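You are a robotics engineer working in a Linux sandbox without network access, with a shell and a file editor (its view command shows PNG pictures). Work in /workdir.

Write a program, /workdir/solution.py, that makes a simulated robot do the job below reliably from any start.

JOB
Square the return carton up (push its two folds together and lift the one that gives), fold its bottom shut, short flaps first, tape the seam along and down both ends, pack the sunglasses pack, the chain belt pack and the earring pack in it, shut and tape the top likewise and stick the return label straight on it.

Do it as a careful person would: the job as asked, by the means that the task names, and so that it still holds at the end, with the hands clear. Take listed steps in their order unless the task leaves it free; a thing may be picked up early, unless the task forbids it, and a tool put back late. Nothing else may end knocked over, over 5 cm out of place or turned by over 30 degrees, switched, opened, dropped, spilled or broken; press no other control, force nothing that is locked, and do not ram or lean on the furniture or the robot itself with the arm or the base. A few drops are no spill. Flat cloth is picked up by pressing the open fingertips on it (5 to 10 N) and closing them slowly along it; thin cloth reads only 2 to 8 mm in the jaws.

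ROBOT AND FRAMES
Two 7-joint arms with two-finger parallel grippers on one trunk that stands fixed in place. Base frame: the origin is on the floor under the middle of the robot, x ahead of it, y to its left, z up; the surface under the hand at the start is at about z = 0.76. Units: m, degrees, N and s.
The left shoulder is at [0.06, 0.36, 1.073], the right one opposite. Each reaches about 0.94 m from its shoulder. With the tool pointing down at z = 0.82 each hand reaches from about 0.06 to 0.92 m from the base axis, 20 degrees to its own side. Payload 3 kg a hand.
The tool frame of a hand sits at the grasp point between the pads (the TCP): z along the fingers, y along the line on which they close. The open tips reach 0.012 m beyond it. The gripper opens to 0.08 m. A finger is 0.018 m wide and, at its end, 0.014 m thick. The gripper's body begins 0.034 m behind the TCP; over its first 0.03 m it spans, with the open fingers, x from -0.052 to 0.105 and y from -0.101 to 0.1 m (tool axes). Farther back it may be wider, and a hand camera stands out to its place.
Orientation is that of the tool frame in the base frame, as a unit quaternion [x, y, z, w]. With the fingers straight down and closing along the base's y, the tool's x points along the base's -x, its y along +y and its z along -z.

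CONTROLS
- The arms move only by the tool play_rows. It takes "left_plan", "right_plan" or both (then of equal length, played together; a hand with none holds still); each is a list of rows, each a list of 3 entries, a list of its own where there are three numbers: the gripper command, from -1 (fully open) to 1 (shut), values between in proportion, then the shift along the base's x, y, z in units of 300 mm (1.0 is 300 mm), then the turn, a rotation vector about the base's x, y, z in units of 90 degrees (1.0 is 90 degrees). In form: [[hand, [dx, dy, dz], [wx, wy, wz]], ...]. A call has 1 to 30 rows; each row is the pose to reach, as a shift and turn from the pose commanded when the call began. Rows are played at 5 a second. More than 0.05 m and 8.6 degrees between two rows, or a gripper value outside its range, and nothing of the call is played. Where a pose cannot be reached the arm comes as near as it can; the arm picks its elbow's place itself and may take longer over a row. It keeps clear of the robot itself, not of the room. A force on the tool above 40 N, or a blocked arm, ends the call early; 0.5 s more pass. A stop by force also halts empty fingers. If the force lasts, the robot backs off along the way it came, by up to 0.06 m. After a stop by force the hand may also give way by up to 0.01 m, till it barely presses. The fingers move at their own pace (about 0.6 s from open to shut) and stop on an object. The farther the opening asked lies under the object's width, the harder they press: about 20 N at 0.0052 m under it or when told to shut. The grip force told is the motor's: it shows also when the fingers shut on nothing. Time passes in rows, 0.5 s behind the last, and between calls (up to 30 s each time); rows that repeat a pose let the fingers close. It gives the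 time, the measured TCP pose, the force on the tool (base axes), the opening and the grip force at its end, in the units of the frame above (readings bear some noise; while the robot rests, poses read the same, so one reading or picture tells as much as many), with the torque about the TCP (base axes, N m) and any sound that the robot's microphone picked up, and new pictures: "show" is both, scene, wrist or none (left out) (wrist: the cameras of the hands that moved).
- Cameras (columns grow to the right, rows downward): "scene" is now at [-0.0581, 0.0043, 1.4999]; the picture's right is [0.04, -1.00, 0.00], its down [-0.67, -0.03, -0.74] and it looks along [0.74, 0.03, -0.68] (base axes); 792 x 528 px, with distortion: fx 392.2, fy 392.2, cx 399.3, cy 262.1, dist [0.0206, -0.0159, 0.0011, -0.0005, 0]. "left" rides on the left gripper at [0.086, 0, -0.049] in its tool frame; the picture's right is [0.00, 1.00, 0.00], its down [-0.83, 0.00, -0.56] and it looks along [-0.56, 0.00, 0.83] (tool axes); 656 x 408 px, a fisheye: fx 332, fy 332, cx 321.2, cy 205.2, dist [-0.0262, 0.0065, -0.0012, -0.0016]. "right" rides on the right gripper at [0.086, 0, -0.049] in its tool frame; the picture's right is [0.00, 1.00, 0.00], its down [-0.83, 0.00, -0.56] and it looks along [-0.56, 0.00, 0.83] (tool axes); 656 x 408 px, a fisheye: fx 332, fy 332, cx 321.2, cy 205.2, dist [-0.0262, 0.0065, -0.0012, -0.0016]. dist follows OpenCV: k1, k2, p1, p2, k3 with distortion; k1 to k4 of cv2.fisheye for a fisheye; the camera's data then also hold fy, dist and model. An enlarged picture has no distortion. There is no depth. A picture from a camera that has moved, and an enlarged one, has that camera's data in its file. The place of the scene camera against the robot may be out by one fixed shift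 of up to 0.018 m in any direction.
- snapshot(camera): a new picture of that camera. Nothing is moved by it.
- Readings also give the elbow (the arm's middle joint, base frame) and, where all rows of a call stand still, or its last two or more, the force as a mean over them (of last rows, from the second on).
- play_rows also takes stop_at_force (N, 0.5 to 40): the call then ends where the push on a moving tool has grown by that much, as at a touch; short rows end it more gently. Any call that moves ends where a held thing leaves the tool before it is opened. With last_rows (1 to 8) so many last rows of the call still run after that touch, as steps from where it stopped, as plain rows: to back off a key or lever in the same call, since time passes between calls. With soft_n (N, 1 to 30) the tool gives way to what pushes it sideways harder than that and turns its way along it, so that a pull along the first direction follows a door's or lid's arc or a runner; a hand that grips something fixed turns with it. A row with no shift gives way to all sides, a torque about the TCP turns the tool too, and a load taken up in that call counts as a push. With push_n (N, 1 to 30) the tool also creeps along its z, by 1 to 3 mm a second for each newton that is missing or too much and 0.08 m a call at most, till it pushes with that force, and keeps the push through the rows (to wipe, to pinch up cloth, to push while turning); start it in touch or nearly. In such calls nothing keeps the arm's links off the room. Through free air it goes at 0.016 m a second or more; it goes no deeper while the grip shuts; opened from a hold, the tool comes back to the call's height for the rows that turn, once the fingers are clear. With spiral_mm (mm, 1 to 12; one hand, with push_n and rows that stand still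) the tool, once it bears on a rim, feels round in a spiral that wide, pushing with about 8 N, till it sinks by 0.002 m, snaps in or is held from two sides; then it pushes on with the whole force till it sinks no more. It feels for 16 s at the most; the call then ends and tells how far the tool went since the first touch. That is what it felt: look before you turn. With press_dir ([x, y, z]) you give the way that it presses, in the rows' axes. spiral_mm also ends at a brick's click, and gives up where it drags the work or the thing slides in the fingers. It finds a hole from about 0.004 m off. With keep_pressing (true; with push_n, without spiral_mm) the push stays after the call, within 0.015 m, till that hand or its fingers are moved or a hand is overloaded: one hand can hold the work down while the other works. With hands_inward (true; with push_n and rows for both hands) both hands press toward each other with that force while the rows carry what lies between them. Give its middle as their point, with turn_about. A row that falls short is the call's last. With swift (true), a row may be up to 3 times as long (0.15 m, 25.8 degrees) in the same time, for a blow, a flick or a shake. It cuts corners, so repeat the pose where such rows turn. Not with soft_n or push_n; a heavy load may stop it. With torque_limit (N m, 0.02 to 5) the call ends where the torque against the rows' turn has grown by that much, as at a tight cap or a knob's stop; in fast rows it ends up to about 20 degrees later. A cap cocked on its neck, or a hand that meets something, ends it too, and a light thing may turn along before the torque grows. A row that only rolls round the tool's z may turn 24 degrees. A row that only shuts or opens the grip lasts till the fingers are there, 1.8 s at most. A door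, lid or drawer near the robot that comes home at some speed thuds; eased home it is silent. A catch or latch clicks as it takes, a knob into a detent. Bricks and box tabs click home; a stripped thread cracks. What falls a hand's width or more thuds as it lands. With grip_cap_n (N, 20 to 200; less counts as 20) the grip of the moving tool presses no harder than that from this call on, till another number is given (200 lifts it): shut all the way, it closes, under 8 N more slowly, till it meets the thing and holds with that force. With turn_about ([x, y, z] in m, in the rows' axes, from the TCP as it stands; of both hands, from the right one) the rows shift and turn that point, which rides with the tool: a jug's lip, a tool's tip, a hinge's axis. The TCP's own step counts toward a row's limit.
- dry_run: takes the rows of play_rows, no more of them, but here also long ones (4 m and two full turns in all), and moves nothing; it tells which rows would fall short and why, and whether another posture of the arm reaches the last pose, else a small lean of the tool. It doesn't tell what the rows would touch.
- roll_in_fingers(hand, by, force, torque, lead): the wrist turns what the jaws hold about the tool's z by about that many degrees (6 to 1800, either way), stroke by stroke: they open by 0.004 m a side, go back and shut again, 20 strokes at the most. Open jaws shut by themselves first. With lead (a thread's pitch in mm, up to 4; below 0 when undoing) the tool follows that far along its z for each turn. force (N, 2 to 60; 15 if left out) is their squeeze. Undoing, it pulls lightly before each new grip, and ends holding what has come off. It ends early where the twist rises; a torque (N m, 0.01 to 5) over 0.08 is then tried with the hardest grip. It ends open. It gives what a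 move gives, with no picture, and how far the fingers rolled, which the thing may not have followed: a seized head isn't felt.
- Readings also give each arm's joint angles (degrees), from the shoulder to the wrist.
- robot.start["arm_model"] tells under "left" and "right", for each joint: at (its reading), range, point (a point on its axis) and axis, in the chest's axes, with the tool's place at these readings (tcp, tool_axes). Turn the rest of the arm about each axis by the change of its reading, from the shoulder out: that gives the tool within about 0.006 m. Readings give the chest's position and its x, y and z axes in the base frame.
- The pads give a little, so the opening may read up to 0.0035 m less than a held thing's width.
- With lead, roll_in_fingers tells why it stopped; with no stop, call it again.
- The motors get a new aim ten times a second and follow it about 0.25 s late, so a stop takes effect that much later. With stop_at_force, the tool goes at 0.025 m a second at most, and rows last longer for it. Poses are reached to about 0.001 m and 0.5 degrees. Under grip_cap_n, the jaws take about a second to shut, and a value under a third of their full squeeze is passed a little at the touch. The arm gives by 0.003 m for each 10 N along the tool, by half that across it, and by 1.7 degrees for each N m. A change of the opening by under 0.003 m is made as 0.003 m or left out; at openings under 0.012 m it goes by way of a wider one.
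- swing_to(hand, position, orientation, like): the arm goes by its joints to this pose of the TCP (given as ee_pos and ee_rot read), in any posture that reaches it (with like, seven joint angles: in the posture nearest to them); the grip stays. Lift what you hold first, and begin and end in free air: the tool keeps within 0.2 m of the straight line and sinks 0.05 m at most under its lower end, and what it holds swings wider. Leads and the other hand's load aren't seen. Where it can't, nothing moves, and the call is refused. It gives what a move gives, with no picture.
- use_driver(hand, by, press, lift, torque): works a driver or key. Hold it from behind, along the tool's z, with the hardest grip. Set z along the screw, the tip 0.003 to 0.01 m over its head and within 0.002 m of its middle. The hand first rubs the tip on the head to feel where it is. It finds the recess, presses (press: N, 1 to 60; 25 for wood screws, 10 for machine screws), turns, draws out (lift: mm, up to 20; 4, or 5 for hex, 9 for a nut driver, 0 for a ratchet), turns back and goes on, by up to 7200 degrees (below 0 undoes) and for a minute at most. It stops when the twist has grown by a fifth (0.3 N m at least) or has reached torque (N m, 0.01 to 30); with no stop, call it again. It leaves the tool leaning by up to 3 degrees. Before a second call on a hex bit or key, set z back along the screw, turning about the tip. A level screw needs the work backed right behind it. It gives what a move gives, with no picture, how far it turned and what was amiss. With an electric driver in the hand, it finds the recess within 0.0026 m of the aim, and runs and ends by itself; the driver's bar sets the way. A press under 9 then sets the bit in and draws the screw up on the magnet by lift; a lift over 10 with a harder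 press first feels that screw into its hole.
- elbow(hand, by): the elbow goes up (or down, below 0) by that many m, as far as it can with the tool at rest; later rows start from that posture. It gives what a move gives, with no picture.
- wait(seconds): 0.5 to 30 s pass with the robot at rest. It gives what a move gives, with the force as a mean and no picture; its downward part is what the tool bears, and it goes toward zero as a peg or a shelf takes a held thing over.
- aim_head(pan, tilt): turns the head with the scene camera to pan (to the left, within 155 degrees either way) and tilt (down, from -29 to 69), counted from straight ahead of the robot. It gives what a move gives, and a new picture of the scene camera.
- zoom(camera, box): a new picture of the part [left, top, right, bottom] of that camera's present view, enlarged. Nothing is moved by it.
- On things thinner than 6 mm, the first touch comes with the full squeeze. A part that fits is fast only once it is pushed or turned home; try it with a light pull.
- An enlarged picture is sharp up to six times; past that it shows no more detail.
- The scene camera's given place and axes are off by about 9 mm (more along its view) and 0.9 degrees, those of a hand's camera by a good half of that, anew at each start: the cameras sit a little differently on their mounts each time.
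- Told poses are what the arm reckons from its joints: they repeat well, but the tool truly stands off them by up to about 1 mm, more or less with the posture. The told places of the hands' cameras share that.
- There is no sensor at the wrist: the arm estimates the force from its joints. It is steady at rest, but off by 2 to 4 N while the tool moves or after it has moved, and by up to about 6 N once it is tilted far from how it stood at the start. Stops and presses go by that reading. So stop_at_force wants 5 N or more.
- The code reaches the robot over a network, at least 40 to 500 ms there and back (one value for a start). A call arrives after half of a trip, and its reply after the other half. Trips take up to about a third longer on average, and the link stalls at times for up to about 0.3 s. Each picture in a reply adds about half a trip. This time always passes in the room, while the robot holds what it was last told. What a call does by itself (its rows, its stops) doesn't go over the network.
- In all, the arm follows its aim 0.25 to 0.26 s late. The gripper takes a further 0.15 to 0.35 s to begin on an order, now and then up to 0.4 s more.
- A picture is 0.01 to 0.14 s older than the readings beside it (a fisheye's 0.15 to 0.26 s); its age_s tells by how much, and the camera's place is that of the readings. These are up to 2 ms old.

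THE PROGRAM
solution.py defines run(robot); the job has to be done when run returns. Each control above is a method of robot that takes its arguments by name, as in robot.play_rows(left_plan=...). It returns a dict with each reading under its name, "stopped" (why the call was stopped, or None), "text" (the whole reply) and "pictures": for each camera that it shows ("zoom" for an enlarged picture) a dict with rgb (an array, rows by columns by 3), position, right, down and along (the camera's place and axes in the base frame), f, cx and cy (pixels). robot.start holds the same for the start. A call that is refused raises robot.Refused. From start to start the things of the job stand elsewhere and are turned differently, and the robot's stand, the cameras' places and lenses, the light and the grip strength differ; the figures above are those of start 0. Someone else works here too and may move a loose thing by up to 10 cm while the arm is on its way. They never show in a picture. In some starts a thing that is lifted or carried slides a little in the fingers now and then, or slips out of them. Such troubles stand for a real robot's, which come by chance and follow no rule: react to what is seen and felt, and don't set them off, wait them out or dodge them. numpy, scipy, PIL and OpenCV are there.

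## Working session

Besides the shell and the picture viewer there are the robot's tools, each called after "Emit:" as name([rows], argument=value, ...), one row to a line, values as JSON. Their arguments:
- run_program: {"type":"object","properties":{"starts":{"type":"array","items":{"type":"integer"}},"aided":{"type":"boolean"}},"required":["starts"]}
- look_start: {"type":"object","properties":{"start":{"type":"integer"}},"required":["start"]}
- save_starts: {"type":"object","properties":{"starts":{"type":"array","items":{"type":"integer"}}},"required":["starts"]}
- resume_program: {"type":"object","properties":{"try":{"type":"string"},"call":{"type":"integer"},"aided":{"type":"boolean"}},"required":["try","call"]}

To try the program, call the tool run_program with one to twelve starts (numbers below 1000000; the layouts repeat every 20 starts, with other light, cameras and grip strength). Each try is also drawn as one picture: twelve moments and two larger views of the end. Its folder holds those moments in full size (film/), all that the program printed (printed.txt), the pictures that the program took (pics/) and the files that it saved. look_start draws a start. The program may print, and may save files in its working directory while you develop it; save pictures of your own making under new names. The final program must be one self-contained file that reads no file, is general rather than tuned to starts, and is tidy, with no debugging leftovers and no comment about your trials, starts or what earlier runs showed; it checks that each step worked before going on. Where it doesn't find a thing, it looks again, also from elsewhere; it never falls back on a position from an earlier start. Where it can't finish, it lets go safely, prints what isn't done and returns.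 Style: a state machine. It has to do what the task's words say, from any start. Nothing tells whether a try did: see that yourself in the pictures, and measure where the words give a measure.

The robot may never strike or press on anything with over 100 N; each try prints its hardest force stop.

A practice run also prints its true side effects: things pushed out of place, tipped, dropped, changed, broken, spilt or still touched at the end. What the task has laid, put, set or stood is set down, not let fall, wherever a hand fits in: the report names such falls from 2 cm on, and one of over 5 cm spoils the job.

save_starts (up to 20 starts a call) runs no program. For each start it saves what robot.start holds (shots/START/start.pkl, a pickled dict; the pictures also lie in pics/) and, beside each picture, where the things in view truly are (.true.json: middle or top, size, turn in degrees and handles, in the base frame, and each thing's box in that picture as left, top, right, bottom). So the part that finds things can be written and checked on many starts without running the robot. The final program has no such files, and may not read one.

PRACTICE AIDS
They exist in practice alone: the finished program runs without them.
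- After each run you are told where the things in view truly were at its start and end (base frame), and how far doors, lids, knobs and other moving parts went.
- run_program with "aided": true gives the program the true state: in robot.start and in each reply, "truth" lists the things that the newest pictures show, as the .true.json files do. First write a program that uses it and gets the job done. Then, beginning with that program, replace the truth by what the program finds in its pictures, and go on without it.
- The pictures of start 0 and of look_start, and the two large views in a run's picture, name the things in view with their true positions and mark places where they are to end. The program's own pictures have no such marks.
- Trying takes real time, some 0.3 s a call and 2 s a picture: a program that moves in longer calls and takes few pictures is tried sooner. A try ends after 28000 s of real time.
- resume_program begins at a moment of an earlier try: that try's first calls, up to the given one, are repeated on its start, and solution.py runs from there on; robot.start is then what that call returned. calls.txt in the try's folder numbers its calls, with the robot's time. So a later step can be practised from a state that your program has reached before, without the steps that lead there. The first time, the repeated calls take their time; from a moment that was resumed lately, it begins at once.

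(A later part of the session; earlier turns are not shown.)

Emit:
run_program(starts=[80,81,82,83,85,88,90,91,92,95,97,99], aided=true)

```text
start 80: the program ran to its end; ended at 1254 s after 624 calls; force stops 0; side effects: none; picture: runs/067_start80/film.png
truly, at the start (base frame, m): return carton middle [0.703, -0.091, 0.762], turned -103.0 degrees; sunglasses pack middle [0.819, 0.085, 0.78], turned -98.0 degrees; return carton inside top [0.66, -0.081, 0.843], turned -103.0 degrees; chain belt pack middle [0.629, 0.132, 0.778], turned 46.0 degrees; earring pack middle [0.68, 0.278, 0.774], turned 38.0 degrees; return label middle [0.787, 0.259, 0.835], turned -93.0 degrees; return carton back bottom flap middle [0.577, -0.226, 0.771], turned to 0.0 degrees (shut 90.0, open 0.0); return carton right bottom flap middle [0.574, -0.256, 0.765], turned to -0.0 degrees (shut 90.0, open 0.0); return carton back wall middle [0.666, -0.247, 0.771], turned to 178.0 degrees (shut 90.0, open 0.0); return carton front bottom flap middle [0.614, -0.07, 0.762], turned to 0.0 degrees (shut 90.0, open 0.0); return carton left bottom flap middle [0.625, -0.042, 0.768], turned to 0.0 degrees (shut 90.0, open 0.0); return carton left wall middle [0.71, -0.062, 0.768], turned to 2.0 degrees (shut 90.0, open 0.0); return carton back top flap middle [0.755, -0.268, 0.771], turned to 0.0 degrees (shut 90.0, open 0.0); return carton front top flap middle [0.792, -0.112, 0.762], turned to 0.0 degrees (shut 90.0, open 0.0); return carton left top flap middle [0.795, -0.082, 0.768], turned to 0.0 degrees (shut 90.0, open 0.0); label feeder middle [0.813, 0.258, 0.797], turned -93.0 degrees
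truly, at the end (base frame, m): return carton middle [0.718, -0.086, 0.812], turned -70.0 degrees; return label middle [0.604, -0.129, 0.865], turned -159.0 degrees
truly, parts that move: return carton back bottom flap turns from 90 (shut) to 0 (open) degrees: 0 at the start, -0.2 to 90.3 on the way, 90 at the end; return carton right bottom flap turns from 90 (shut) to 0 (open) degrees: -0 at the start, -0 to 92.1 on the way, 89.7 at the end; return carton back wall turns from 90 (shut) to 0 (open) degrees: 178 at the start, 84.9 to 178 on the way, 90.2 at the end; return carton front bottom flap turns from 90 (shut) to 0 (open) degrees: 0 at the start, -0.4 to 90.3 on the way, 90 at the end; return carton left bottom flap turns from 90 (shut) to 0 (open) degrees: 0 at the start, 0 to 91.9 on the way, 89.7 at the end; return carton left wall turns from 90 (shut) to 0 (open) degrees: 2 at the start, 2 to 95.1 on the way, 89.8 at the end; return carton back top flap turns from 90 (shut) to 0 (open) degrees: 0 at the start, -73.5 to 90.3 on the way, 90.2 at the end; return carton front top flap turns from 90 (shut) to 0 (open) degrees: 0 at the start, -72.5 to 90.3 on the way, 90.2 at the end
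Trouble in pack: the chain belt is not in the fingers

start 81: the program ran to its end; ended at 1052 s after 609 calls; force stops 0; side effects: none; picture: runs/067_start81/film.png
truly, at the start (base frame, m): return carton middle [0.624, -0.085, 0.762], turned -96.0 degrees; sunglasses pack middle [0.677, 0.113, 0.78], turned -74.0 degrees; return carton inside top [0.58, -0.081, 0.843], turned -96.0 degrees; chain belt pack middle [0.511, 0.087, 0.778], turned -94.0 degrees; earring pack middle [0.581, 0.265, 0.774], turned -17.0 degrees; return label middle [0.696, 0.246, 0.835], turned -89.0 degrees; return carton back wall middle [0.609, -0.244, 0.771], turned to 178.0 degrees (shut 90.0, open 0.0); return carton back bottom flap middle [0.518, -0.235, 0.771], turned to 0.0 degrees (shut 90.0, open 0.0); return carton back top flap middle [0.7, -0.253, 0.771], turned to 0.0 degrees (shut 90.0, open 0.0); return carton right bottom flap middle [0.519, -0.266, 0.765], turned to -0.0 degrees (shut 90.0, open 0.0); label feeder middle [0.722, 0.247, 0.797], turned -89.0 degrees; return carton front bottom flap middle [0.534, -0.076, 0.762], turned to 0.0 degrees (shut 90.0, open 0.0); return carton left wall middle [0.627, -0.055, 0.768], turned to 2.0 degrees (shut 90.0, open 0.0); return carton front top flap middle [0.715, -0.094, 0.762], turned to 0.0 degrees (shut 90.0, open 0.0); return carton left bottom flap middle [0.54, -0.046, 0.768], turned to 0.0 degrees (shut 90.0, open 0.0); return carton left top flap middle [0.714, -0.063, 0.768], turned to 0.0 degrees (shut 90.0, open 0.0)
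truly, at the end (base frame, m): return carton middle [0.668, -0.08, 0.812], turned -71.0 degrees; return label middle [0.554, -0.12, 0.865], turned -160.0 degrees
truly, parts that move: return carton back wall turns from 90 (shut) to 0 (open) degrees: 178 at the start, 85.4 to 178 on the way, 90.2 at the end; return carton back bottom flap turns from 90 (shut) to 0 (open) degrees: 0 at the start, -0.5 to 90.3 on the way, 90 at the end; return carton back top flap turns from 90 (shut) to 0 (open) degrees: 0 at the start, -74.1 to 90.3 on the way, 90.2 at the end; return carton right bottom flap turns from 90 (shut) to 0 (open) degrees: -0 at the start, -0 to 90.4 on the way, 89.7 at the end; return carton front bottom flap turns from 90 (shut) to 0 (open) degrees: 0 at the start, -1.2 to 90.3 on the way, 90 at the end; return carton left wall turns from 90 (shut) to 0 (open) degrees: 2 at the start, 2 to 94.6 on the way, 89.8 at the end; return carton front top flap turns from 90 (shut) to 0 (open) degrees: 0 at the start, -71.5 to 90.3 on the way, 90.2 at the end; return carton left bottom flap turns from 90 (shut) to 0 (open) degrees: 0 at the start, 0 to 90.1 on the way, 89.7 at the end

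start 82: the program ran to its end; ended at 1023 s after 586 calls; force stops 1, the hardest at 40 N; side effects: none; picture: runs/067_start82/film.png
truly, at the start (base frame, m): return carton middle [0.653, -0.116, 0.762], turned -99.0 degrees; sunglasses pack middle [0.77, 0.119, 0.78], turned -98.0 degrees; return carton inside top [0.609, -0.109, 0.843], turned -99.0 degrees; chain belt pack middle [0.533, 0.151, 0.778], turned -52.0 degrees; earring pack middle [0.599, 0.269, 0.774], turned 178.0 degrees; return label middle [0.744, 0.247, 0.835], turned -97.0 degrees; return carton back bottom flap middle [0.538, -0.26, 0.771], turned to 0.0 degrees (shut 90.0, open 0.0); return carton front bottom flap middle [0.563, -0.102, 0.762], turned to 0.0 degrees (shut 90.0, open 0.0); return carton left bottom flap middle [0.571, -0.073, 0.768], turned to 0.0 degrees (shut 90.0, open 0.0); return carton back wall middle [0.628, -0.274, 0.771], turned to 178.0 degrees (shut 90.0, open 0.0); return carton right bottom flap middle [0.537, -0.29, 0.765], turned to -0.0 degrees (shut 90.0, open 0.0); return carton left wall middle [0.658, -0.086, 0.768], turned to 2.0 degrees (shut 90.0, open 0.0); return carton back top flap middle [0.718, -0.288, 0.771], turned to 0.0 degrees (shut 90.0, open 0.0); return carton front top flap middle [0.743, -0.13, 0.762], turned to 0.0 degrees (shut 90.0, open 0.0); return carton left top flap middle [0.744, -0.1, 0.768], turned to 0.0 degrees (shut 90.0, open 0.0); label feeder middle [0.77, 0.244, 0.797], turned -97.0 degrees
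truly, at the end (base frame, m): return carton middle [0.681, -0.111, 0.812], turned -71.0 degrees; return label middle [0.567, -0.152, 0.865], turned -161.0 degrees
truly, parts that move: return carton back bottom flap turns from 90 (shut) to 0 (open) degrees: 0 at the start, -0.8 to 90.3 on the way, 90 at the end; return carton front bottom flap turns from 90 (shut) to 0 (open) degrees: 0 at the start, -1.5 to 90.3 on the way, 90 at the end; return carton left bottom flap turns from 90 (shut) to 0 (open) degrees: 0 at the start, 0 to 90 on the way, 89.7 at the end; return carton back wall turns from 90 (shut) to 0 (open) degrees: 178 at the start, 84.7 to 178 on the way, 90.2 at the end; return carton right bottom flap turns from 90 (shut) to 0 (open) degrees: -0 at the start, -0 to 90 on the way, 89.7 at the end; return carton left wall turns from 90 (shut) to 0 (open) degrees: 2 at the start, 2 to 95.3 on the way, 89.8 at the end; return carton back top flap turns from 90 (shut) to 0 (open) degrees: 0 at the start, -73.7 to 90.3 on the way, 90.2 at the end; return carton front top flap turns from 90 (shut) to 0 (open) degrees: 0 at the start, -71.8 to 90.3 on the way, 90.2 at the end
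Trouble in pack: stopped in row 8 (left hand): the force on the tool passed its limit at 40 N (the readings ar

start 83: the program ran to its end; ended at 1303 s after 588 calls; force stops 0; side effects: none; picture: runs/067_start83/film.png
truly, at the start (base frame, m): return carton middle [0.442, -0.144, 0.762], turned -64.0 degrees; sunglasses pack middle [0.594, 0.143, 0.78], turned -82.0 degrees; return carton inside top [0.401, -0.164, 0.843], turned -64.0 degrees; chain belt pack middle [0.424, 0.124, 0.778], turned -62.0 degrees; earring pack middle [0.442, 0.247, 0.774], turned 60.0 degrees; return label middle [0.579, 0.279, 0.835], turned -97.0 degrees; return carton back wall middle [0.511, -0.289, 0.771], turned to 178.0 degrees (shut 90.0, open 0.0); label feeder middle [0.605, 0.276, 0.797], turned -97.0 degrees; return carton back top flap middle [0.593, -0.249, 0.771], turned to 0.0 degrees (shut 90.0, open 0.0); return carton left wall middle [0.428, -0.117, 0.768], turned to 2.0 degrees (shut 90.0, open 0.0); return carton back bottom flap middle [0.428, -0.328, 0.771], turned to 0.0 degrees (shut 90.0, open 0.0); return carton front top flap middle [0.524, -0.105, 0.762], turned to 0.0 degrees (shut 90.0, open 0.0); return carton left top flap middle [0.507, -0.079, 0.768], turned to 0.0 degrees (shut 90.0, open 0.0); return carton front bottom flap middle [0.359, -0.184, 0.762], turned to 0.0 degrees (shut 90.0, open 0.0); return carton left bottom flap middle [0.35, -0.155, 0.768], turned to 0.0 degrees (shut 90.0, open 0.0); leaflet middle [0.82, -0.15, 0.893], turned -90.0 degrees
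truly, at the end (base frame, m): return carton middle [0.571, -0.135, 0.812], turned -70.0 degrees; return label middle [0.459, -0.178, 0.865], turned -160.0 degrees
truly, parts that move: return carton back wall turns from 90 (shut) to 0 (open) degrees: 178 at the start, 85.8 to 178 on the way, 90.3 at the end; return carton back top flap turns from 90 (shut) to 0 (open) degrees: 0 at the start, -74.4 to 90.3 on the way, 90.2 at the end; return carton left wall turns from 90 (shut) to 0 (open) degrees: 2 at the start, 2 to 94.2 on the way, 89.7 at the end; return carton back bottom flap turns from 90 (shut) to 0 (open) degrees: 0 at the start, -0.8 to 90.3 on the way, 90 at the end; return carton front top flap turns from 90 (shut) to 0 (open) degrees: 0 at the start, -73 to 90.3 on the way, 90.2 at the end; return carton left top flap turns from 90 (shut) to 0 (open) degrees: 0 at the start, -92.5 to 91.7 on the way, 89.9 at the end; return carton front bottom flap turns from 90 (shut) to 0 (open) degrees: 0 at the start, -0.7 to 90.3 on the way, 90 at the end; return carton left bottom flap turns from 90 (shut) to 0 (open) degrees: 0 at the start, 0 to 91.9 on the way, 89.7 at the end

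start 85: the program ran to its end; ended at 1047 s after 591 calls; force stops 0; side effects: none; picture: runs/067_start85/film.png
truly, at the start (base frame, m): return carton middle [0.513, -0.127, 0.762], turned -77.0 degrees; sunglasses pack middle [0.629, 0.102, 0.78], turned -91.0 degrees; return carton inside top [0.469, -0.137, 0.843], turned -77.0 degrees; chain belt pack middle [0.461, 0.123, 0.778], turned 66.0 degrees; earring pack middle [0.536, 0.237, 0.774], turned -143.0 degrees; return label middle [0.644, 0.253, 0.835], turned -82.0 degrees; label feeder middle [0.67, 0.257, 0.797], turned -82.0 degrees; return carton back bottom flap middle [0.458, -0.303, 0.771], turned to 0.0 degrees (shut 90.0, open 0.0); return carton back wall middle [0.547, -0.283, 0.771], turned to 178.0 degrees (shut 90.0, open 0.0); return carton front bottom flap middle [0.423, -0.147, 0.762], turned to 0.0 degrees (shut 90.0, open 0.0); return carton left bottom flap middle [0.421, -0.117, 0.768], turned to 0.0 degrees (shut 90.0, open 0.0); return carton left wall middle [0.506, -0.098, 0.768], turned to 2.0 degrees (shut 90.0, open 0.0); return carton back top flap middle [0.637, -0.263, 0.771], turned to 0.0 degrees (shut 90.0, open 0.0); return carton left top flap middle [0.591, -0.079, 0.768], turned to 0.0 degrees (shut 90.0, open 0.0); return carton front top flap middle [0.602, -0.107, 0.762], turned to 0.0 degrees (shut 90.0, open 0.0); blue tape gun middle [0.611, -0.505, 0.789], turned 7.0 degrees
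truly, at the end (base frame, m): return carton middle [0.615, -0.121, 0.812], turned -70.0 degrees; return label middle [0.502, -0.164, 0.865], turned -160.0 degrees
truly, parts that move: return carton back bottom flap turns from 90 (shut) to 0 (open) degrees: 0 at the start, -0.8 to 90.3 on the way, 90 at the end; return carton back wall turns from 90 (shut) to 0 (open) degrees: 178 at the start, 89.9 to 178 on the way, 90.2 at the end; return carton front bottom flap turns from 90 (shut) to 0 (open) degrees: 0 at the start, -0.3 to 90.3 on the way, 90 at the end; return carton left bottom flap turns from 90 (shut) to 0 (open) degrees: 0 at the start, 0 to 90.9 on the way, 89.7 at the end; return carton left wall turns from 90 (shut) to 0 (open) degrees: 2 at the start, 2 to 90.1 on the way, 89.8 at the end; return carton back top flap turns from 90 (shut) to 0 (open) degrees: 0 at the start, -74.8 to 90.3 on the way, 90.3 at the end; return carton left top flap turns from 90 (shut) to 0 (open) degrees: 0 at the start, -94 to 91.7 on the way, 90 at the end; return carton front top flap turns from 90 (shut) to 0 (open) degrees: 0 at the start, -71.8 to 90.3 on the way, 90.2 at the end

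start 88: the program ran to its end; ended at 1017 s after 573 calls; force stops 0; side effects: none; picture: runs/067_start88/film.png
truly, at the start (base frame, m): return carton middle [0.498, -0.232, 0.762], turned -82.0 degrees; sunglasses pack middle [0.635, 0.013, 0.78], turned -90.0 degrees; return carton inside top [0.454, -0.239, 0.843], turned -82.0 degrees; chain belt pack middle [0.464, -0.014, 0.778], turned 67.0 degrees; earring pack middle [0.49, 0.107, 0.774], turned -24.0 degrees; return label middle [0.647, 0.143, 0.835], turned -83.0 degrees; return carton back wall middle [0.521, -0.39, 0.771], turned to 178.0 degrees (shut 90.0, open 0.0); return carton back bottom flap middle [0.431, -0.404, 0.771], turned to 0.0 degrees (shut 90.0, open 0.0); return carton back top flap middle [0.611, -0.377, 0.771], turned to 0.0 degrees (shut 90.0, open 0.0); return carton front bottom flap middle [0.408, -0.245, 0.762], turned to 0.0 degrees (shut 90.0, open 0.0); return carton left bottom flap middle [0.407, -0.215, 0.768], turned to 0.0 degrees (shut 90.0, open 0.0); return carton left wall middle [0.494, -0.202, 0.768], turned to 2.0 degrees (shut 90.0, open 0.0); return carton front top flap middle [0.588, -0.219, 0.762], turned to 0.0 degrees (shut 90.0, open 0.0); return carton left top flap middle [0.58, -0.19, 0.768], turned to 0.0 degrees (shut 90.0, open 0.0); blue tape gun middle [0.605, -0.604, 0.789], turned 9.0 degrees; label feeder middle [0.673, 0.146, 0.797], turned -83.0 degrees
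truly, at the end (base frame, m): return carton middle [0.606, -0.233, 0.812], turned -71.0 degrees; return label middle [0.492, -0.272, 0.865], turned -161.0 degrees; return carton right top flap middle [0.552, -0.328, 0.859], turned to 89.9 degrees (shut 90.0, open 0.0); return carton back top flap middle [0.49, -0.274, 0.863], turned to 90.2 degrees (shut 90.0, open 0.0)
truly, parts that move: return carton back wall turns from 90 (shut) to 0 (open) degrees: 178 at the start, 85.6 to 178 on the way, 90.2 at the end; return carton back bottom flap turns from 90 (shut) to 0 (open) degrees: 0 at the start, -0.8 to 90.3 on the way, 90 at the end; return carton back top flap turns from 90 (shut) to 0 (open) degrees: 0 at the start, -75.1 to 90.3 on the way, 90.2 at the end; return carton front bottom flap turns from 90 (shut) to 0 (open) degrees: 0 at the start, -0.2 to 90.3 on the way, 90 at the end; return carton left bottom flap turns from 90 (shut) to 0 (open) degrees: 0 at the start, 0 to 91 on the way, 89.7 at the end; return carton left wall turns from 90 (shut) to 0 (open) degrees: 2 at the start, 2 to 94.4 on the way, 89.8 at the end; return carton front top flap turns from 90 (shut) to 0 (open) degrees: 0 at the start, -70.7 to 90.3 on the way, 90.2 at the end; return carton left top flap turns from 90 (shut) to 0 (open) degrees: 0 at the start, -94.5 to 91.1 on the way, 89.9 at the end

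start 90: the program ran to its end; ended at 1124 s after 591 calls; force stops 1, the hardest at 40 N; side effects: none; picture: runs/067_start90/film.png
truly, at the start (base frame, m): return carton middle [0.649, -0.139, 0.762], turned -68.0 degrees; sunglasses pack middle [0.823, 0.135, 0.78], turned -97.0 degrees; return carton inside top [0.608, -0.156, 0.843], turned -68.0 degrees; chain belt pack middle [0.646, 0.092, 0.778], turned 60.0 degrees; earring pack middle [0.599, 0.2, 0.774], turned 110.0 degrees; return label middle [0.798, 0.265, 0.835], turned -94.0 degrees; return carton back bottom flap middle [0.624, -0.321, 0.771], turned to 0.0 degrees (shut 90.0, open 0.0); return carton front bottom flap middle [0.565, -0.173, 0.762], turned to 0.0 degrees (shut 90.0, open 0.0); return carton left bottom flap middle [0.557, -0.144, 0.768], turned to 0.0 degrees (shut 90.0, open 0.0); return carton back wall middle [0.709, -0.288, 0.771], turned to 178.0 degrees (shut 90.0, open 0.0); return carton left wall middle [0.638, -0.111, 0.768], turned to 2.0 degrees (shut 90.0, open 0.0); return carton back top flap middle [0.794, -0.254, 0.771], turned to 0.0 degrees (shut 90.0, open 0.0); return carton front top flap middle [0.734, -0.105, 0.762], turned to 0.0 degrees (shut 90.0, open 0.0); return carton left top flap middle [0.719, -0.079, 0.768], turned to 0.0 degrees (shut 90.0, open 0.0); blue tape gun middle [0.759, -0.49, 0.789], turned 14.0 degrees; label feeder middle [0.824, 0.264, 0.797], turned -94.0 degrees
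truly, at the end (base frame, m): return carton middle [0.711, -0.134, 0.812], turned -70.0 degrees; return label middle [0.599, -0.176, 0.865], turned -160.0 degrees
truly, parts that move: return carton back bottom flap turns from 90 (shut) to 0 (open) degrees: 0 at the start, -0.5 to 90.3 on the way, 90 at the end; return carton front bottom flap turns from 90 (shut) to 0 (open) degrees: 0 at the start, -0.9 to 90.3 on the way, 90 at the end; return carton left bottom flap turns from 90 (shut) to 0 (open) degrees: 0 at the start, 0 to 90.7 on the way, 89.7 at the end; return carton back wall turns from 90 (shut) to 0 (open) degrees: 178 at the start, 80.9 to 178 on the way, 90.2 at the end; return carton left wall turns from 90 (shut) to 0 (open) degrees: 2 at the start, 2 to 99.1 on the way, 89.8 at the end; return carton back top flap turns from 90 (shut) to 0 (open) degrees: 0 at the start, -74 to 90.3 on the way, 90.2 at the end; return carton front top flap turns from 90 (shut) to 0 (open) degrees: 0 at the start, -72.2 to 90.3 on the way, 90.2 at the end; return carton left top flap turns from 90 (shut) to 0 (open) degrees: 0 at the start, -93.8 to 91.2 on the way, 89.9 at the end
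Trouble in pack: stopped in row 8 (left hand): the force on the tool passed its limit at 40 N (the readings ar

start 91: the program ran to its end; ended at 1010 s after 566 calls; force stops 0; side effects: none; picture: runs/067_start91/film.png
truly, at the start (base frame, m): return carton middle [0.595, -0.192, 0.762], turned -86.0 degrees; sunglasses pack middle [0.716, -0.011, 0.78], turned -103.0 degrees; return carton inside top [0.55, -0.194, 0.843], turned -86.0 degrees; chain belt pack middle [0.493, -0.012, 0.778], turned -3.0 degrees; earring pack middle [0.508, 0.157, 0.774], turned 1.0 degrees; return label middle [0.699, 0.179, 0.835], turned -90.0 degrees; return carton back wall middle [0.605, -0.351, 0.771], turned to 178.0 degrees (shut 90.0, open 0.0); return carton back top flap middle [0.696, -0.345, 0.771], turned to 0.0 degrees (shut 90.0, open 0.0); return carton back bottom flap middle [0.514, -0.357, 0.771], turned to 0.0 degrees (shut 90.0, open 0.0); return carton right bottom flap middle [0.52, -0.387, 0.765], turned to -0.0 degrees (shut 90.0, open 0.0); return carton left wall middle [0.593, -0.161, 0.768], turned to 2.0 degrees (shut 90.0, open 0.0); return carton front top flap middle [0.686, -0.186, 0.762], turned to 0.0 degrees (shut 90.0, open 0.0); return carton front bottom flap middle [0.504, -0.197, 0.762], turned to 0.0 degrees (shut 90.0, open 0.0); label feeder middle [0.725, 0.179, 0.797], turned -90.0 degrees; return carton left top flap middle [0.68, -0.156, 0.768], turned to 0.0 degrees (shut 90.0, open 0.0); return carton left bottom flap middle [0.506, -0.167, 0.768], turned to 0.0 degrees (shut 90.0, open 0.0)
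truly, at the end (base frame, m): return carton middle [0.657, -0.19, 0.812], turned -71.0 degrees; return label middle [0.546, -0.236, 0.865], turned -160.0 degrees
truly, parts that move: return carton back wall turns from 90 (shut) to 0 (open) degrees: 178 at the start, 88.8 to 178 on the way, 90.2 at the end; return carton back top flap turns from 90 (shut) to 0 (open) degrees: 0 at the start, -73.9 to 90.3 on the way, 90.2 at the end; return carton back bottom flap turns from 90 (shut) to 0 (open) degrees: 0 at the start, 0 to 90.3 on the way, 90 at the end; return carton right bottom flap turns from 90 (shut) to 0 (open) degrees: -0 at the start, -0 to 91.5 on the way, 89.7 at the end; return carton left wall turns from 90 (shut) to 0 (open) degrees: 2 at the start, 2 to 91.2 on the way, 89.8 at the end; return carton front top flap turns from 90 (shut) to 0 (open) degrees: 0 at the start, -70.5 to 90.3 on the way, 90.2 at the end; return carton front bottom flap turns from 90 (shut) to 0 (open) degrees: 0 at the start, -0.9 to 90.3 on the way, 90 at the end; return carton left top flap turns from 90 (shut) to 0 (open) degrees: 0 at the start, -93.8 to 92.5 on the way, 89.9 at the end

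start 92: the program ran to its end; ended at 1176 s after 604 calls; force stops 0; side effects: none; picture: runs/067_start92/film.png
truly, at the start (base frame, m): return carton middle [0.645, -0.072, 0.762], turned -67.0 degrees; sunglasses pack middle [0.728, 0.196, 0.78], turned -98.0 degrees; return carton inside top [0.604, -0.09, 0.843], turned -67.0 degrees; chain belt pack middle [0.572, 0.14, 0.778], turned -29.0 degrees; earring pack middle [0.583, 0.298, 0.774], turned -148.0 degrees; return label middle [0.715, 0.327, 0.835], turned -101.0 degrees; label feeder middle [0.741, 0.322, 0.797], turned -101.0 degrees; return carton back bottom flap middle [0.624, -0.255, 0.771], turned to 0.0 degrees (shut 90.0, open 0.0); return carton back wall middle [0.708, -0.219, 0.771], turned to 178.0 degrees (shut 90.0, open 0.0); return carton back top flap middle [0.792, -0.183, 0.771], turned to 0.0 degrees (shut 90.0, open 0.0); return carton front bottom flap middle [0.561, -0.108, 0.762], turned to 0.0 degrees (shut 90.0, open 0.0); return carton left bottom flap middle [0.552, -0.079, 0.768], turned to 0.0 degrees (shut 90.0, open 0.0); return carton left wall middle [0.633, -0.045, 0.768], turned to 2.0 degrees (shut 90.0, open 0.0); blue tape gun middle [0.697, -0.47, 0.789], turned 7.0 degrees; return carton left top flap middle [0.713, -0.01, 0.768], turned to 0.0 degrees (shut 90.0, open 0.0); return carton front top flap middle [0.728, -0.036, 0.762], turned to 0.0 degrees (shut 90.0, open 0.0)
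truly, at the end (base frame, m): return carton middle [0.708, -0.065, 0.812], turned -71.0 degrees; return label middle [0.594, -0.105, 0.865], turned -161.0 degrees
truly, parts that move: return carton back bottom flap turns from 90 (shut) to 0 (open) degrees: 0 at the start, -0.4 to 90.3 on the way, 90 at the end; return carton back wall turns from 90 (shut) to 0 (open) degrees: 178 at the start, 85.1 to 178 on the way, 90.2 at the end; return carton back top flap turns from 90 (shut) to 0 (open) degrees: 0 at the start, -73.8 to 90.3 on the way, 90.2 at the end; return carton front bottom flap turns from 90 (shut) to 0 (open) degrees: 0 at the start, -0.7 to 90.3 on the way, 90 at the end; return carton left bottom flap turns from 90 (shut) to 0 (open) degrees: 0 at the start, 0 to 90.7 on the way, 89.7 at the end; return carton left wall turns from 90 (shut) to 0 (open) degrees: 2 at the start, 2 to 94.9 on the way, 89.8 at the end; return carton left top flap turns from 90 (shut) to 0 (open) degrees: 0 at the start, -94 to 91.9 on the way, 89.9 at the end; return carton front top flap turns from 90 (shut) to 0 (open) degrees: 0 at the start, -72.2 to 90.3 on the way, 90.2 at the end
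Trouble in run_gun: stopped (right hand): the held thing left the tool; the commanded pose is now the measured

start 95: the program ran to its end; ended at 1112 s after 578 calls; force stops 0; side effects: none; picture: runs/067_start95/film.png
truly, at the start (base frame, m): return carton middle [0.654, -0.096, 0.762], turned -97.0 degrees; sunglasses pack middle [0.748, 0.15, 0.78], turned -85.0 degrees; return carton inside top [0.61, -0.091, 0.843], turned -97.0 degrees; chain belt pack middle [0.568, 0.105, 0.778], turned -48.0 degrees; earring pack middle [0.603, 0.267, 0.774], turned 151.0 degrees; return label middle [0.725, 0.289, 0.835], turned -91.0 degrees; label feeder middle [0.751, 0.289, 0.797], turned -91.0 degrees; return carton back bottom flap middle [0.545, -0.244, 0.771], turned to 0.0 degrees (shut 90.0, open 0.0); return carton right bottom flap middle [0.545, -0.275, 0.765], turned to -0.0 degrees (shut 90.0, open 0.0); return carton back wall middle [0.635, -0.255, 0.771], turned to 178.0 degrees (shut 90.0, open 0.0); return carton front bottom flap middle [0.563, -0.085, 0.762], turned to 0.0 degrees (shut 90.0, open 0.0); return carton left bottom flap middle [0.571, -0.056, 0.768], turned to 0.0 degrees (shut 90.0, open 0.0); return carton left wall middle [0.657, -0.066, 0.768], turned to 2.0 degrees (shut 90.0, open 0.0); return carton back top flap middle [0.726, -0.266, 0.771], turned to 0.0 degrees (shut 90.0, open 0.0); return carton front top flap middle [0.745, -0.107, 0.762], turned to 0.0 degrees (shut 90.0, open 0.0); return carton left top flap middle [0.744, -0.076, 0.768], turned to 0.0 degrees (shut 90.0, open 0.0)
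truly, at the end (base frame, m): return carton middle [0.685, -0.095, 0.812], turned -71.0 degrees; return label middle [0.572, -0.137, 0.865], turned -161.0 degrees
truly, parts that move: return carton back bottom flap turns from 90 (shut) to 0 (open) degrees: 0 at the start, -0.4 to 90.3 on the way, 90 at the end; return carton right bottom flap turns from 90 (shut) to 0 (open) degrees: -0 at the start, -0 to 90.6 on the way, 89.7 at the end; return carton back wall turns from 90 (shut) to 0 (open) degrees: 178 at the start, 85.6 to 178 on the way, 90.2 at the end; return carton front bottom flap turns from 90 (shut) to 0 (open) degrees: 0 at the start, -0.9 to 90.3 on the way, 90 at the end; return carton left bottom flap turns from 90 (shut) to 0 (open) degrees: 0 at the start, 0 to 90.5 on the way, 89.7 at the end; return carton left wall turns from 90 (shut) to 0 (open) degrees: 2 at the start, 2 to 94.4 on the way, 89.8 at the end; return carton back top flap turns from 90 (shut) to 0 (open) degrees: 0 at the start, -74.9 to 90.3 on the way, 90.2 at the end; return carton front top flap turns from 90 (shut) to 0 (open) degrees: 0 at the start, -71.2 to 90.3 on the way, 90.2 at the end

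start 97: the program ran to its end; ended at 1050 s after 583 calls; force stops 0; side effects: none; picture: runs/067_start97/film.png
truly, at the start (base frame, m): return carton middle [0.674, -0.205, 0.762], turned -114.0 degrees; sunglasses pack middle [0.772, -0.005, 0.78], turned -78.0 degrees; return carton inside top [0.633, -0.187, 0.843], turned -114.0 degrees; chain belt pack middle [0.55, 0.022, 0.778], turned -93.0 degrees; earring pack middle [0.615, 0.15, 0.774], turned 40.0 degrees; return label middle [0.741, 0.142, 0.835], turned -80.0 degrees; return carton back bottom flap middle [0.524, -0.313, 0.771], turned to 0.0 degrees (shut 90.0, open 0.0); return carton right bottom flap middle [0.516, -0.342, 0.765], turned to -0.0 degrees (shut 90.0, open 0.0); label feeder middle [0.767, 0.146, 0.797], turned -80.0 degrees; return carton back wall middle [0.608, -0.351, 0.771], turned to 178.0 degrees (shut 90.0, open 0.0); return carton front bottom flap middle [0.59, -0.167, 0.762], turned to 0.0 degrees (shut 90.0, open 0.0); return carton left bottom flap middle [0.606, -0.142, 0.768], turned to 0.0 degrees (shut 90.0, open 0.0); return carton back top flap middle [0.691, -0.388, 0.771], turned to 0.0 degrees (shut 90.0, open 0.0); return carton left wall middle [0.686, -0.178, 0.768], turned to 2.0 degrees (shut 90.0, open 0.0); return carton front top flap middle [0.757, -0.243, 0.762], turned to 0.0 degrees (shut 90.0, open 0.0); return carton left top flap middle [0.766, -0.214, 0.768], turned to 0.0 degrees (shut 90.0, open 0.0)
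truly, at the end (base frame, m): return carton middle [0.681, -0.198, 0.812], turned -70.0 degrees; return label middle [0.567, -0.238, 0.865], turned -161.0 degrees
truly, parts that move: return carton back bottom flap turns from 90 (shut) to 0 (open) degrees: 0 at the start, -0.3 to 90.3 on the way, 90 at the end; return carton right bottom flap turns from 90 (shut) to 0 (open) degrees: -0 at the start, -0 to 90.8 on the way, 89.7 at the end; return carton back wall turns from 90 (shut) to 0 (open) degrees: 178 at the start, 85.9 to 178 on the way, 90.2 at the end; return carton front bottom flap turns from 90 (shut) to 0 (open) degrees: 0 at the start, -0.8 to 90.3 on the way, 90 at the end; return carton left bottom flap turns from 90 (shut) to 0 (open) degrees: 0 at the start, 0 to 90.7 on the way, 89.7 at the end; return carton back top flap turns from 90 (shut) to 0 (open) degrees: 0 at the start, -75.3 to 90.3 on the way, 90.2 at the end; return carton left wall turns from 90 (shut) to 0 (open) degrees: 2 at the start, 2 to 94.1 on the way, 89.8 at the end; return carton front top flap turns from 90 (shut) to 0 (open) degrees: 0 at the start, -70.3 to 90.2 on the way, 90.2 at the end

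start 99: the program ran to its end; ended at 1115 s after 583 calls; force stops 0; side effects: none; picture: runs/067_start99/film.png
truly, at the start (base frame, m): return carton middle [0.586, -0.235, 0.762], turned -74.0 degrees; sunglasses pack middle [0.727, -0.001, 0.78], turned -84.0 degrees; return carton inside top [0.543, -0.247, 0.843], turned -74.0 degrees; chain belt pack middle [0.558, -0.011, 0.778], turned -91.0 degrees; earring pack middle [0.548, 0.161, 0.774], turned -119.0 degrees; return label middle [0.702, 0.153, 0.835], turned -89.0 degrees; return carton back bottom flap middle [0.543, -0.414, 0.771], turned to 0.0 degrees (shut 90.0, open 0.0); return carton back wall middle [0.631, -0.388, 0.771], turned to 178.0 degrees (shut 90.0, open 0.0); return carton front bottom flap middle [0.498, -0.261, 0.762], turned to 0.0 degrees (shut 90.0, open 0.0); label feeder middle [0.728, 0.153, 0.797], turned -89.0 degrees; return carton left bottom flap middle [0.493, -0.231, 0.768], turned to 0.0 degrees (shut 90.0, open 0.0); return carton left wall middle [0.577, -0.206, 0.768], turned to 2.0 degrees (shut 90.0, open 0.0); return carton back top flap middle [0.719, -0.362, 0.771], turned to 0.0 degrees (shut 90.0, open 0.0); return carton front top flap middle [0.673, -0.209, 0.762], turned to 0.0 degrees (shut 90.0, open 0.0); return carton left top flap middle [0.661, -0.181, 0.768], turned to 0.0 degrees (shut 90.0, open 0.0); blue tape gun middle [0.661, -0.625, 0.789], turned 7.0 degrees
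truly, at the end (base frame, m): return carton middle [0.664, -0.225, 0.812], turned -71.0 degrees; return label middle [0.549, -0.266, 0.865], turned -160.0 degrees; return carton back top flap middle [0.548, -0.267, 0.863], turned to 90.1 degrees (shut 90.0, open 0.0); return carton right top flap middle [0.61, -0.32, 0.859], turned to 89.8 degrees (shut 90.0, open 0.0)
truly, parts that move: return carton back bottom flap turns from 90 (shut) to 0 (open) degrees: 0 at the start, -0.5 to 90.3 on the way, 90 at the end; return carton back wall turns from 90 (shut) to 0 (open) degrees: 178 at the start, 85.3 to 178 on the way, 90.2 at the end; return carton front bottom flap turns from 90 (shut) to 0 (open) degrees: 0 at the start, -1.3 to 90.3 on the way, 90 at the end; return carton left bottom flap turns from 90 (shut) to 0 (open) degrees: 0 at the start, 0 to 91 on the way, 89.7 at the end; return carton left wall turns from 90 (shut) to 0 (open) degrees: 2 at the start, 2 to 94.7 on the way, 89.8 at the end; return carton back top flap turns from 90 (shut) to 0 (open) degrees: 0 at the start, -74.4 to 90.3 on the way, 90.1 at the end; return carton front top flap turns from 90 (shut) to 0 (open) degrees: 0 at the start, -71.8 to 90.2 on the way, 90.1 at the end; return carton left top flap turns from 90 (shut) to 0 (open) degrees: 0 at the start, -93.2 to 91.1 on the way, 89.8 at the end
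```

```bash
cd /workdir
for d in runs/067*; do tail -1 $d/log.txt | cut -c1-80; done; for d in runs/067_start82 runs/067_start90 runs/067_start80; do echo "## $d"; sed -n '/^== pack/,/^== fold_short/p' $d/log.txt | grep -v "locate carton\|locate label\|locate gun" | cut -c1-130 | head -32; done
```

```text
== END [] call 624 t=1251.6 rt=2406
== END [] call 605 t=1050.8 rt=2234
== END [] call 586 t=1021.6 rt=2207
== END [] call 588 t=1299.8 rt=2444
== END [] call 591 t=1045.7 rt=2229
== END [] call 572 t=1015.5 rt=2187
== END [] call 591 t=1121.5 rt=2296
== END [] call 566 t=1009.1 rt=2104
== END [] call 604 t=1173.5 rt=2392
== END [] call 577 t=1109.7 rt=2270
== END [] call 583 t=1048.7 rt=2216
== END [] call 583 t=1112.6 rt=2293
## runs/067_start82
== pack call 247 t=465.1 rt=1132
    254 locate sunglasses 0.59 [0.771 0.12 ] -8 off [-0. -1.] 0 err [0.6 0.5] 0.3
   ! stopped 257 play_rows stopped in row 8 (left hand): the force on the tool passed its limit at 40 N (the readings are from aft
   at pack:1818>shove:1424>move:301
Trouble in pack: stopped in row 8 (left hand): the force on the tool passed its limit at 40 N (the readings are from after the sto
== review call 257 t=484.9 rt=1155
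    272 locate sunglasses 0.57 [0.77 0.12] -8 off [-0.  0.] -0 err [-0.6  0.8] 0.3
    275 locate chain belt 0.61 [0.533 0.152] 38 off [ 0. -0.] -0 err [0.1 1.4] -0.4
    278 locate earring 0.58 [0.599 0.27 ] -92 off [ 0. -0.] 0 err [0.1 0.9] 0.3
== pack call 278 t=491.5 rt=1195
    283 locate sunglasses 0.58 [0.771 0.12 ] -8 off [ 0. -0.] 0 err [-0.3  0.6] 0.3
    291 locate sunglasses 0.59 [0.799 0.06 ] 7 off [-2.  1.] -1 err [0.6 0.2] -0.5
== pack call 291 t=512.3 rt=1220
    296 locate sunglasses 0.56 [0.799 0.06 ] 7 off [0. 0.] 0 err [0.7 0.5] -0.3
    315 inside 1 0.55 [ 0.607 -0.169 71.237]
== pack call 315 t=545.8 rt=1282
    321 locate chain belt 0.60 [0.533 0.152] 38 off [ 0. -0.] -0 err [0.2 1. ] -0.4
    339 inside -1 0.57 [ 0.606 -0.169 71.48 ]
== pack call 339 t=579.7 rt=1343
    345 locate earring 0.62 [0.6   0.269] -92 off [ 0. -0.] -0 err [0.6 0.5] 0.2
    353 locate earring 0.62 [0.57  0.268] -92 off [ 1. -1.] 0 err [0.5 0.4] 0.2
== pack call 353 t=598.0 rt=1371
    359 locate earring 0.52 [0.57  0.268] -93 off [-0. -0.] -1 err [0.4 0.3] -0.9
    376 inside 0 0.55 [ 0.605 -0.17  71.234]
== pack call 376 t=633.5 rt=1430
== fold_short call 376 t=633.5 rt=1430
## runs/067_start90
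== pack call 260 t=521.8 rt=1185
    269 locate sunglasses 0.59 [0.822 0.134] -7 off [-0. -1.] 0 err [-1.4 -0.7] -0.3
   ! stopped 272 play_rows stopped in row 8 (left hand): the force on the tool passed its limit at 40 N (the readings are from aft
   at pack:1818>shove:1424>move:301
Trouble in pack: stopped in row 8 (left hand): the force on the tool passed its limit at 40 N (the readings are from after the sto
== review call 272 t=548.5 rt=1213
    287 locate sunglasses 0.62 [0.822 0.134] -7 off [ 0. -0.] -0 err [-1.1 -1. ] -0.4
    290 locate chain belt 0.63 [0.645 0.091] -30 off [-0. -0.] -0 err [-0.8 -1.1] -0.1
    293 locate earring 0.65 [0.598 0.199] 20 off [-0. -0.] -0 err [-0.9 -1.1] -0.1
== pack call 293 t=555.7 rt=1256
    299 locate sunglasses 0.59 [0.823 0.134] -7 off [1. 0.] 0 err [-0.5 -0.7] -0.3
    307 locate sunglasses 0.58 [0.807 0.075] -7 off [-0.  0.] -0 err [-0.6 -0.5] -0.3
== pack call 307 t=583.5 rt=1284
    312 locate sunglasses 0.56 [0.807 0.074] -7 off [ 0. -0.] -0 err [-0.5 -0.8] -0.5
    331 inside 1 0.57 [ 0.633 -0.19  70.404]
== pack call 331 t=623.0 rt=1353
    337 locate chain belt 0.65 [0.645 0.091] -30 off [0. 0.] 0 err [-0.7 -0.9] 0.1
    355 inside -1 0.60 [ 0.632 -0.19  70.477]
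== pack call 355 t=660.8 rt=1414
    361 locate earring 0.62 [0.598 0.199] 20 off [0. 0.] 0 err [-0.7 -1. ] 0.0
    379 inside 0 0.58 [ 0.633 -0.191 70.554]
== pack call 379 t=696.6 rt=1481
== fold_short call 379 t=696.6 rt=1481
## runs/067_start80
== pack call 262 t=552.5 rt=1238
    269 locate sunglasses 0.59 [0.819 0.085] -8 off [-1. -1.] 0 err [-0.1  0.1] -0.1
    277 locate sunglasses 0.56 [0.805 0.081] -3 off [ 0. -4.] -25 err [-0.5  0.1] 0.1
== pack call 277 t=580.5 rt=1273
    283 locate sunglasses 0.57 [0.804 0.081] -3 off [-1. -0.] -0 err [-1.  -0.1] 0.0
    291 locate sunglasses 0.55 [0.794 0.091] 25 off [ 5. -4.] -17 err [-1.1 -0.7] -0.7
== pack call 291 t=603.6 rt=1305
    297 locate sunglasses 0.53 [0.794 0.092] 25 off [0. 0.] -0 err [-0.6 -0.3] -0.9
    316 inside 1 0.55 [ 0.638 -0.144 70.582]
== pack call 316 t=643.9 rt=1374
    322 locate chain belt 0.65 [0.628 0.132] -44 off [-0. -0.] -0 err [-1.2 -0.4] -0.3
   at pack:1824>pick:1376>feel:1380
Trouble in pack: the chain belt is not in the fingers
== review call 325 t=663.5 rt=1400
    342 inside None 0.53 [ 0.766 -0.498 13.71 ]
    353 anywhere chain belt 0.69 [0.629 0.187 0.76 ] 131 err [-1.   0.7] -0.3
    353 anywhere chain belt 0.56 [0.622 0.18  0.76 ] 131 err [-7.9 -5.6] -0.0 cpu 5
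    353 anywhere chain belt 0.41 [0.61  0.194 0.76 ] 135 err [-19.9   8.4] 4.0
    353 recover 1 0.41 [  0.61    0.194 134.963] cpu 15
    353 locate chain belt 0.69 [0.629 0.187] 131 off [ 0. -0.] -0 err [-1.   0.6] -0.3
    356 locate earring 0.59 [0.68  0.277] -52 off [-0. -0.] -0 err [-0.5 -0.6] -0.1
== pack call 356 t=700.5 rt=1489
    361 locate chain belt 0.61 [0.63  0.186] 131 off [ 1. -0.] 0 err [-0.2  0.2] -0.2
    379 inside -1 0.55 [ 0.639 -0.144 70.904]
== pack call 379 t=752.1 rt=1545
    385 locate earring 0.64 [0.68  0.277] -52 off [ 0. -0.] 0 err [-0.3 -0.6] 0.1
    393 locate earring 0.64 [0.665 0.306] -52 off [ 0. -1.] -0 err [-0.3 -0.1] 0.1
== pack call 393 t=774.0 rt=1574
    399 locate earring 0.56 [0.664 0.306] -52 off [-0.  0.] -0 err [-0.6  0. ] 0.0
    417 inside 0 0.57 [ 0.639 -0.14  70.103]
== pack call 417 t=817.5 rt=1639
== fold_short call 417 t=817.5 rt=1639
```

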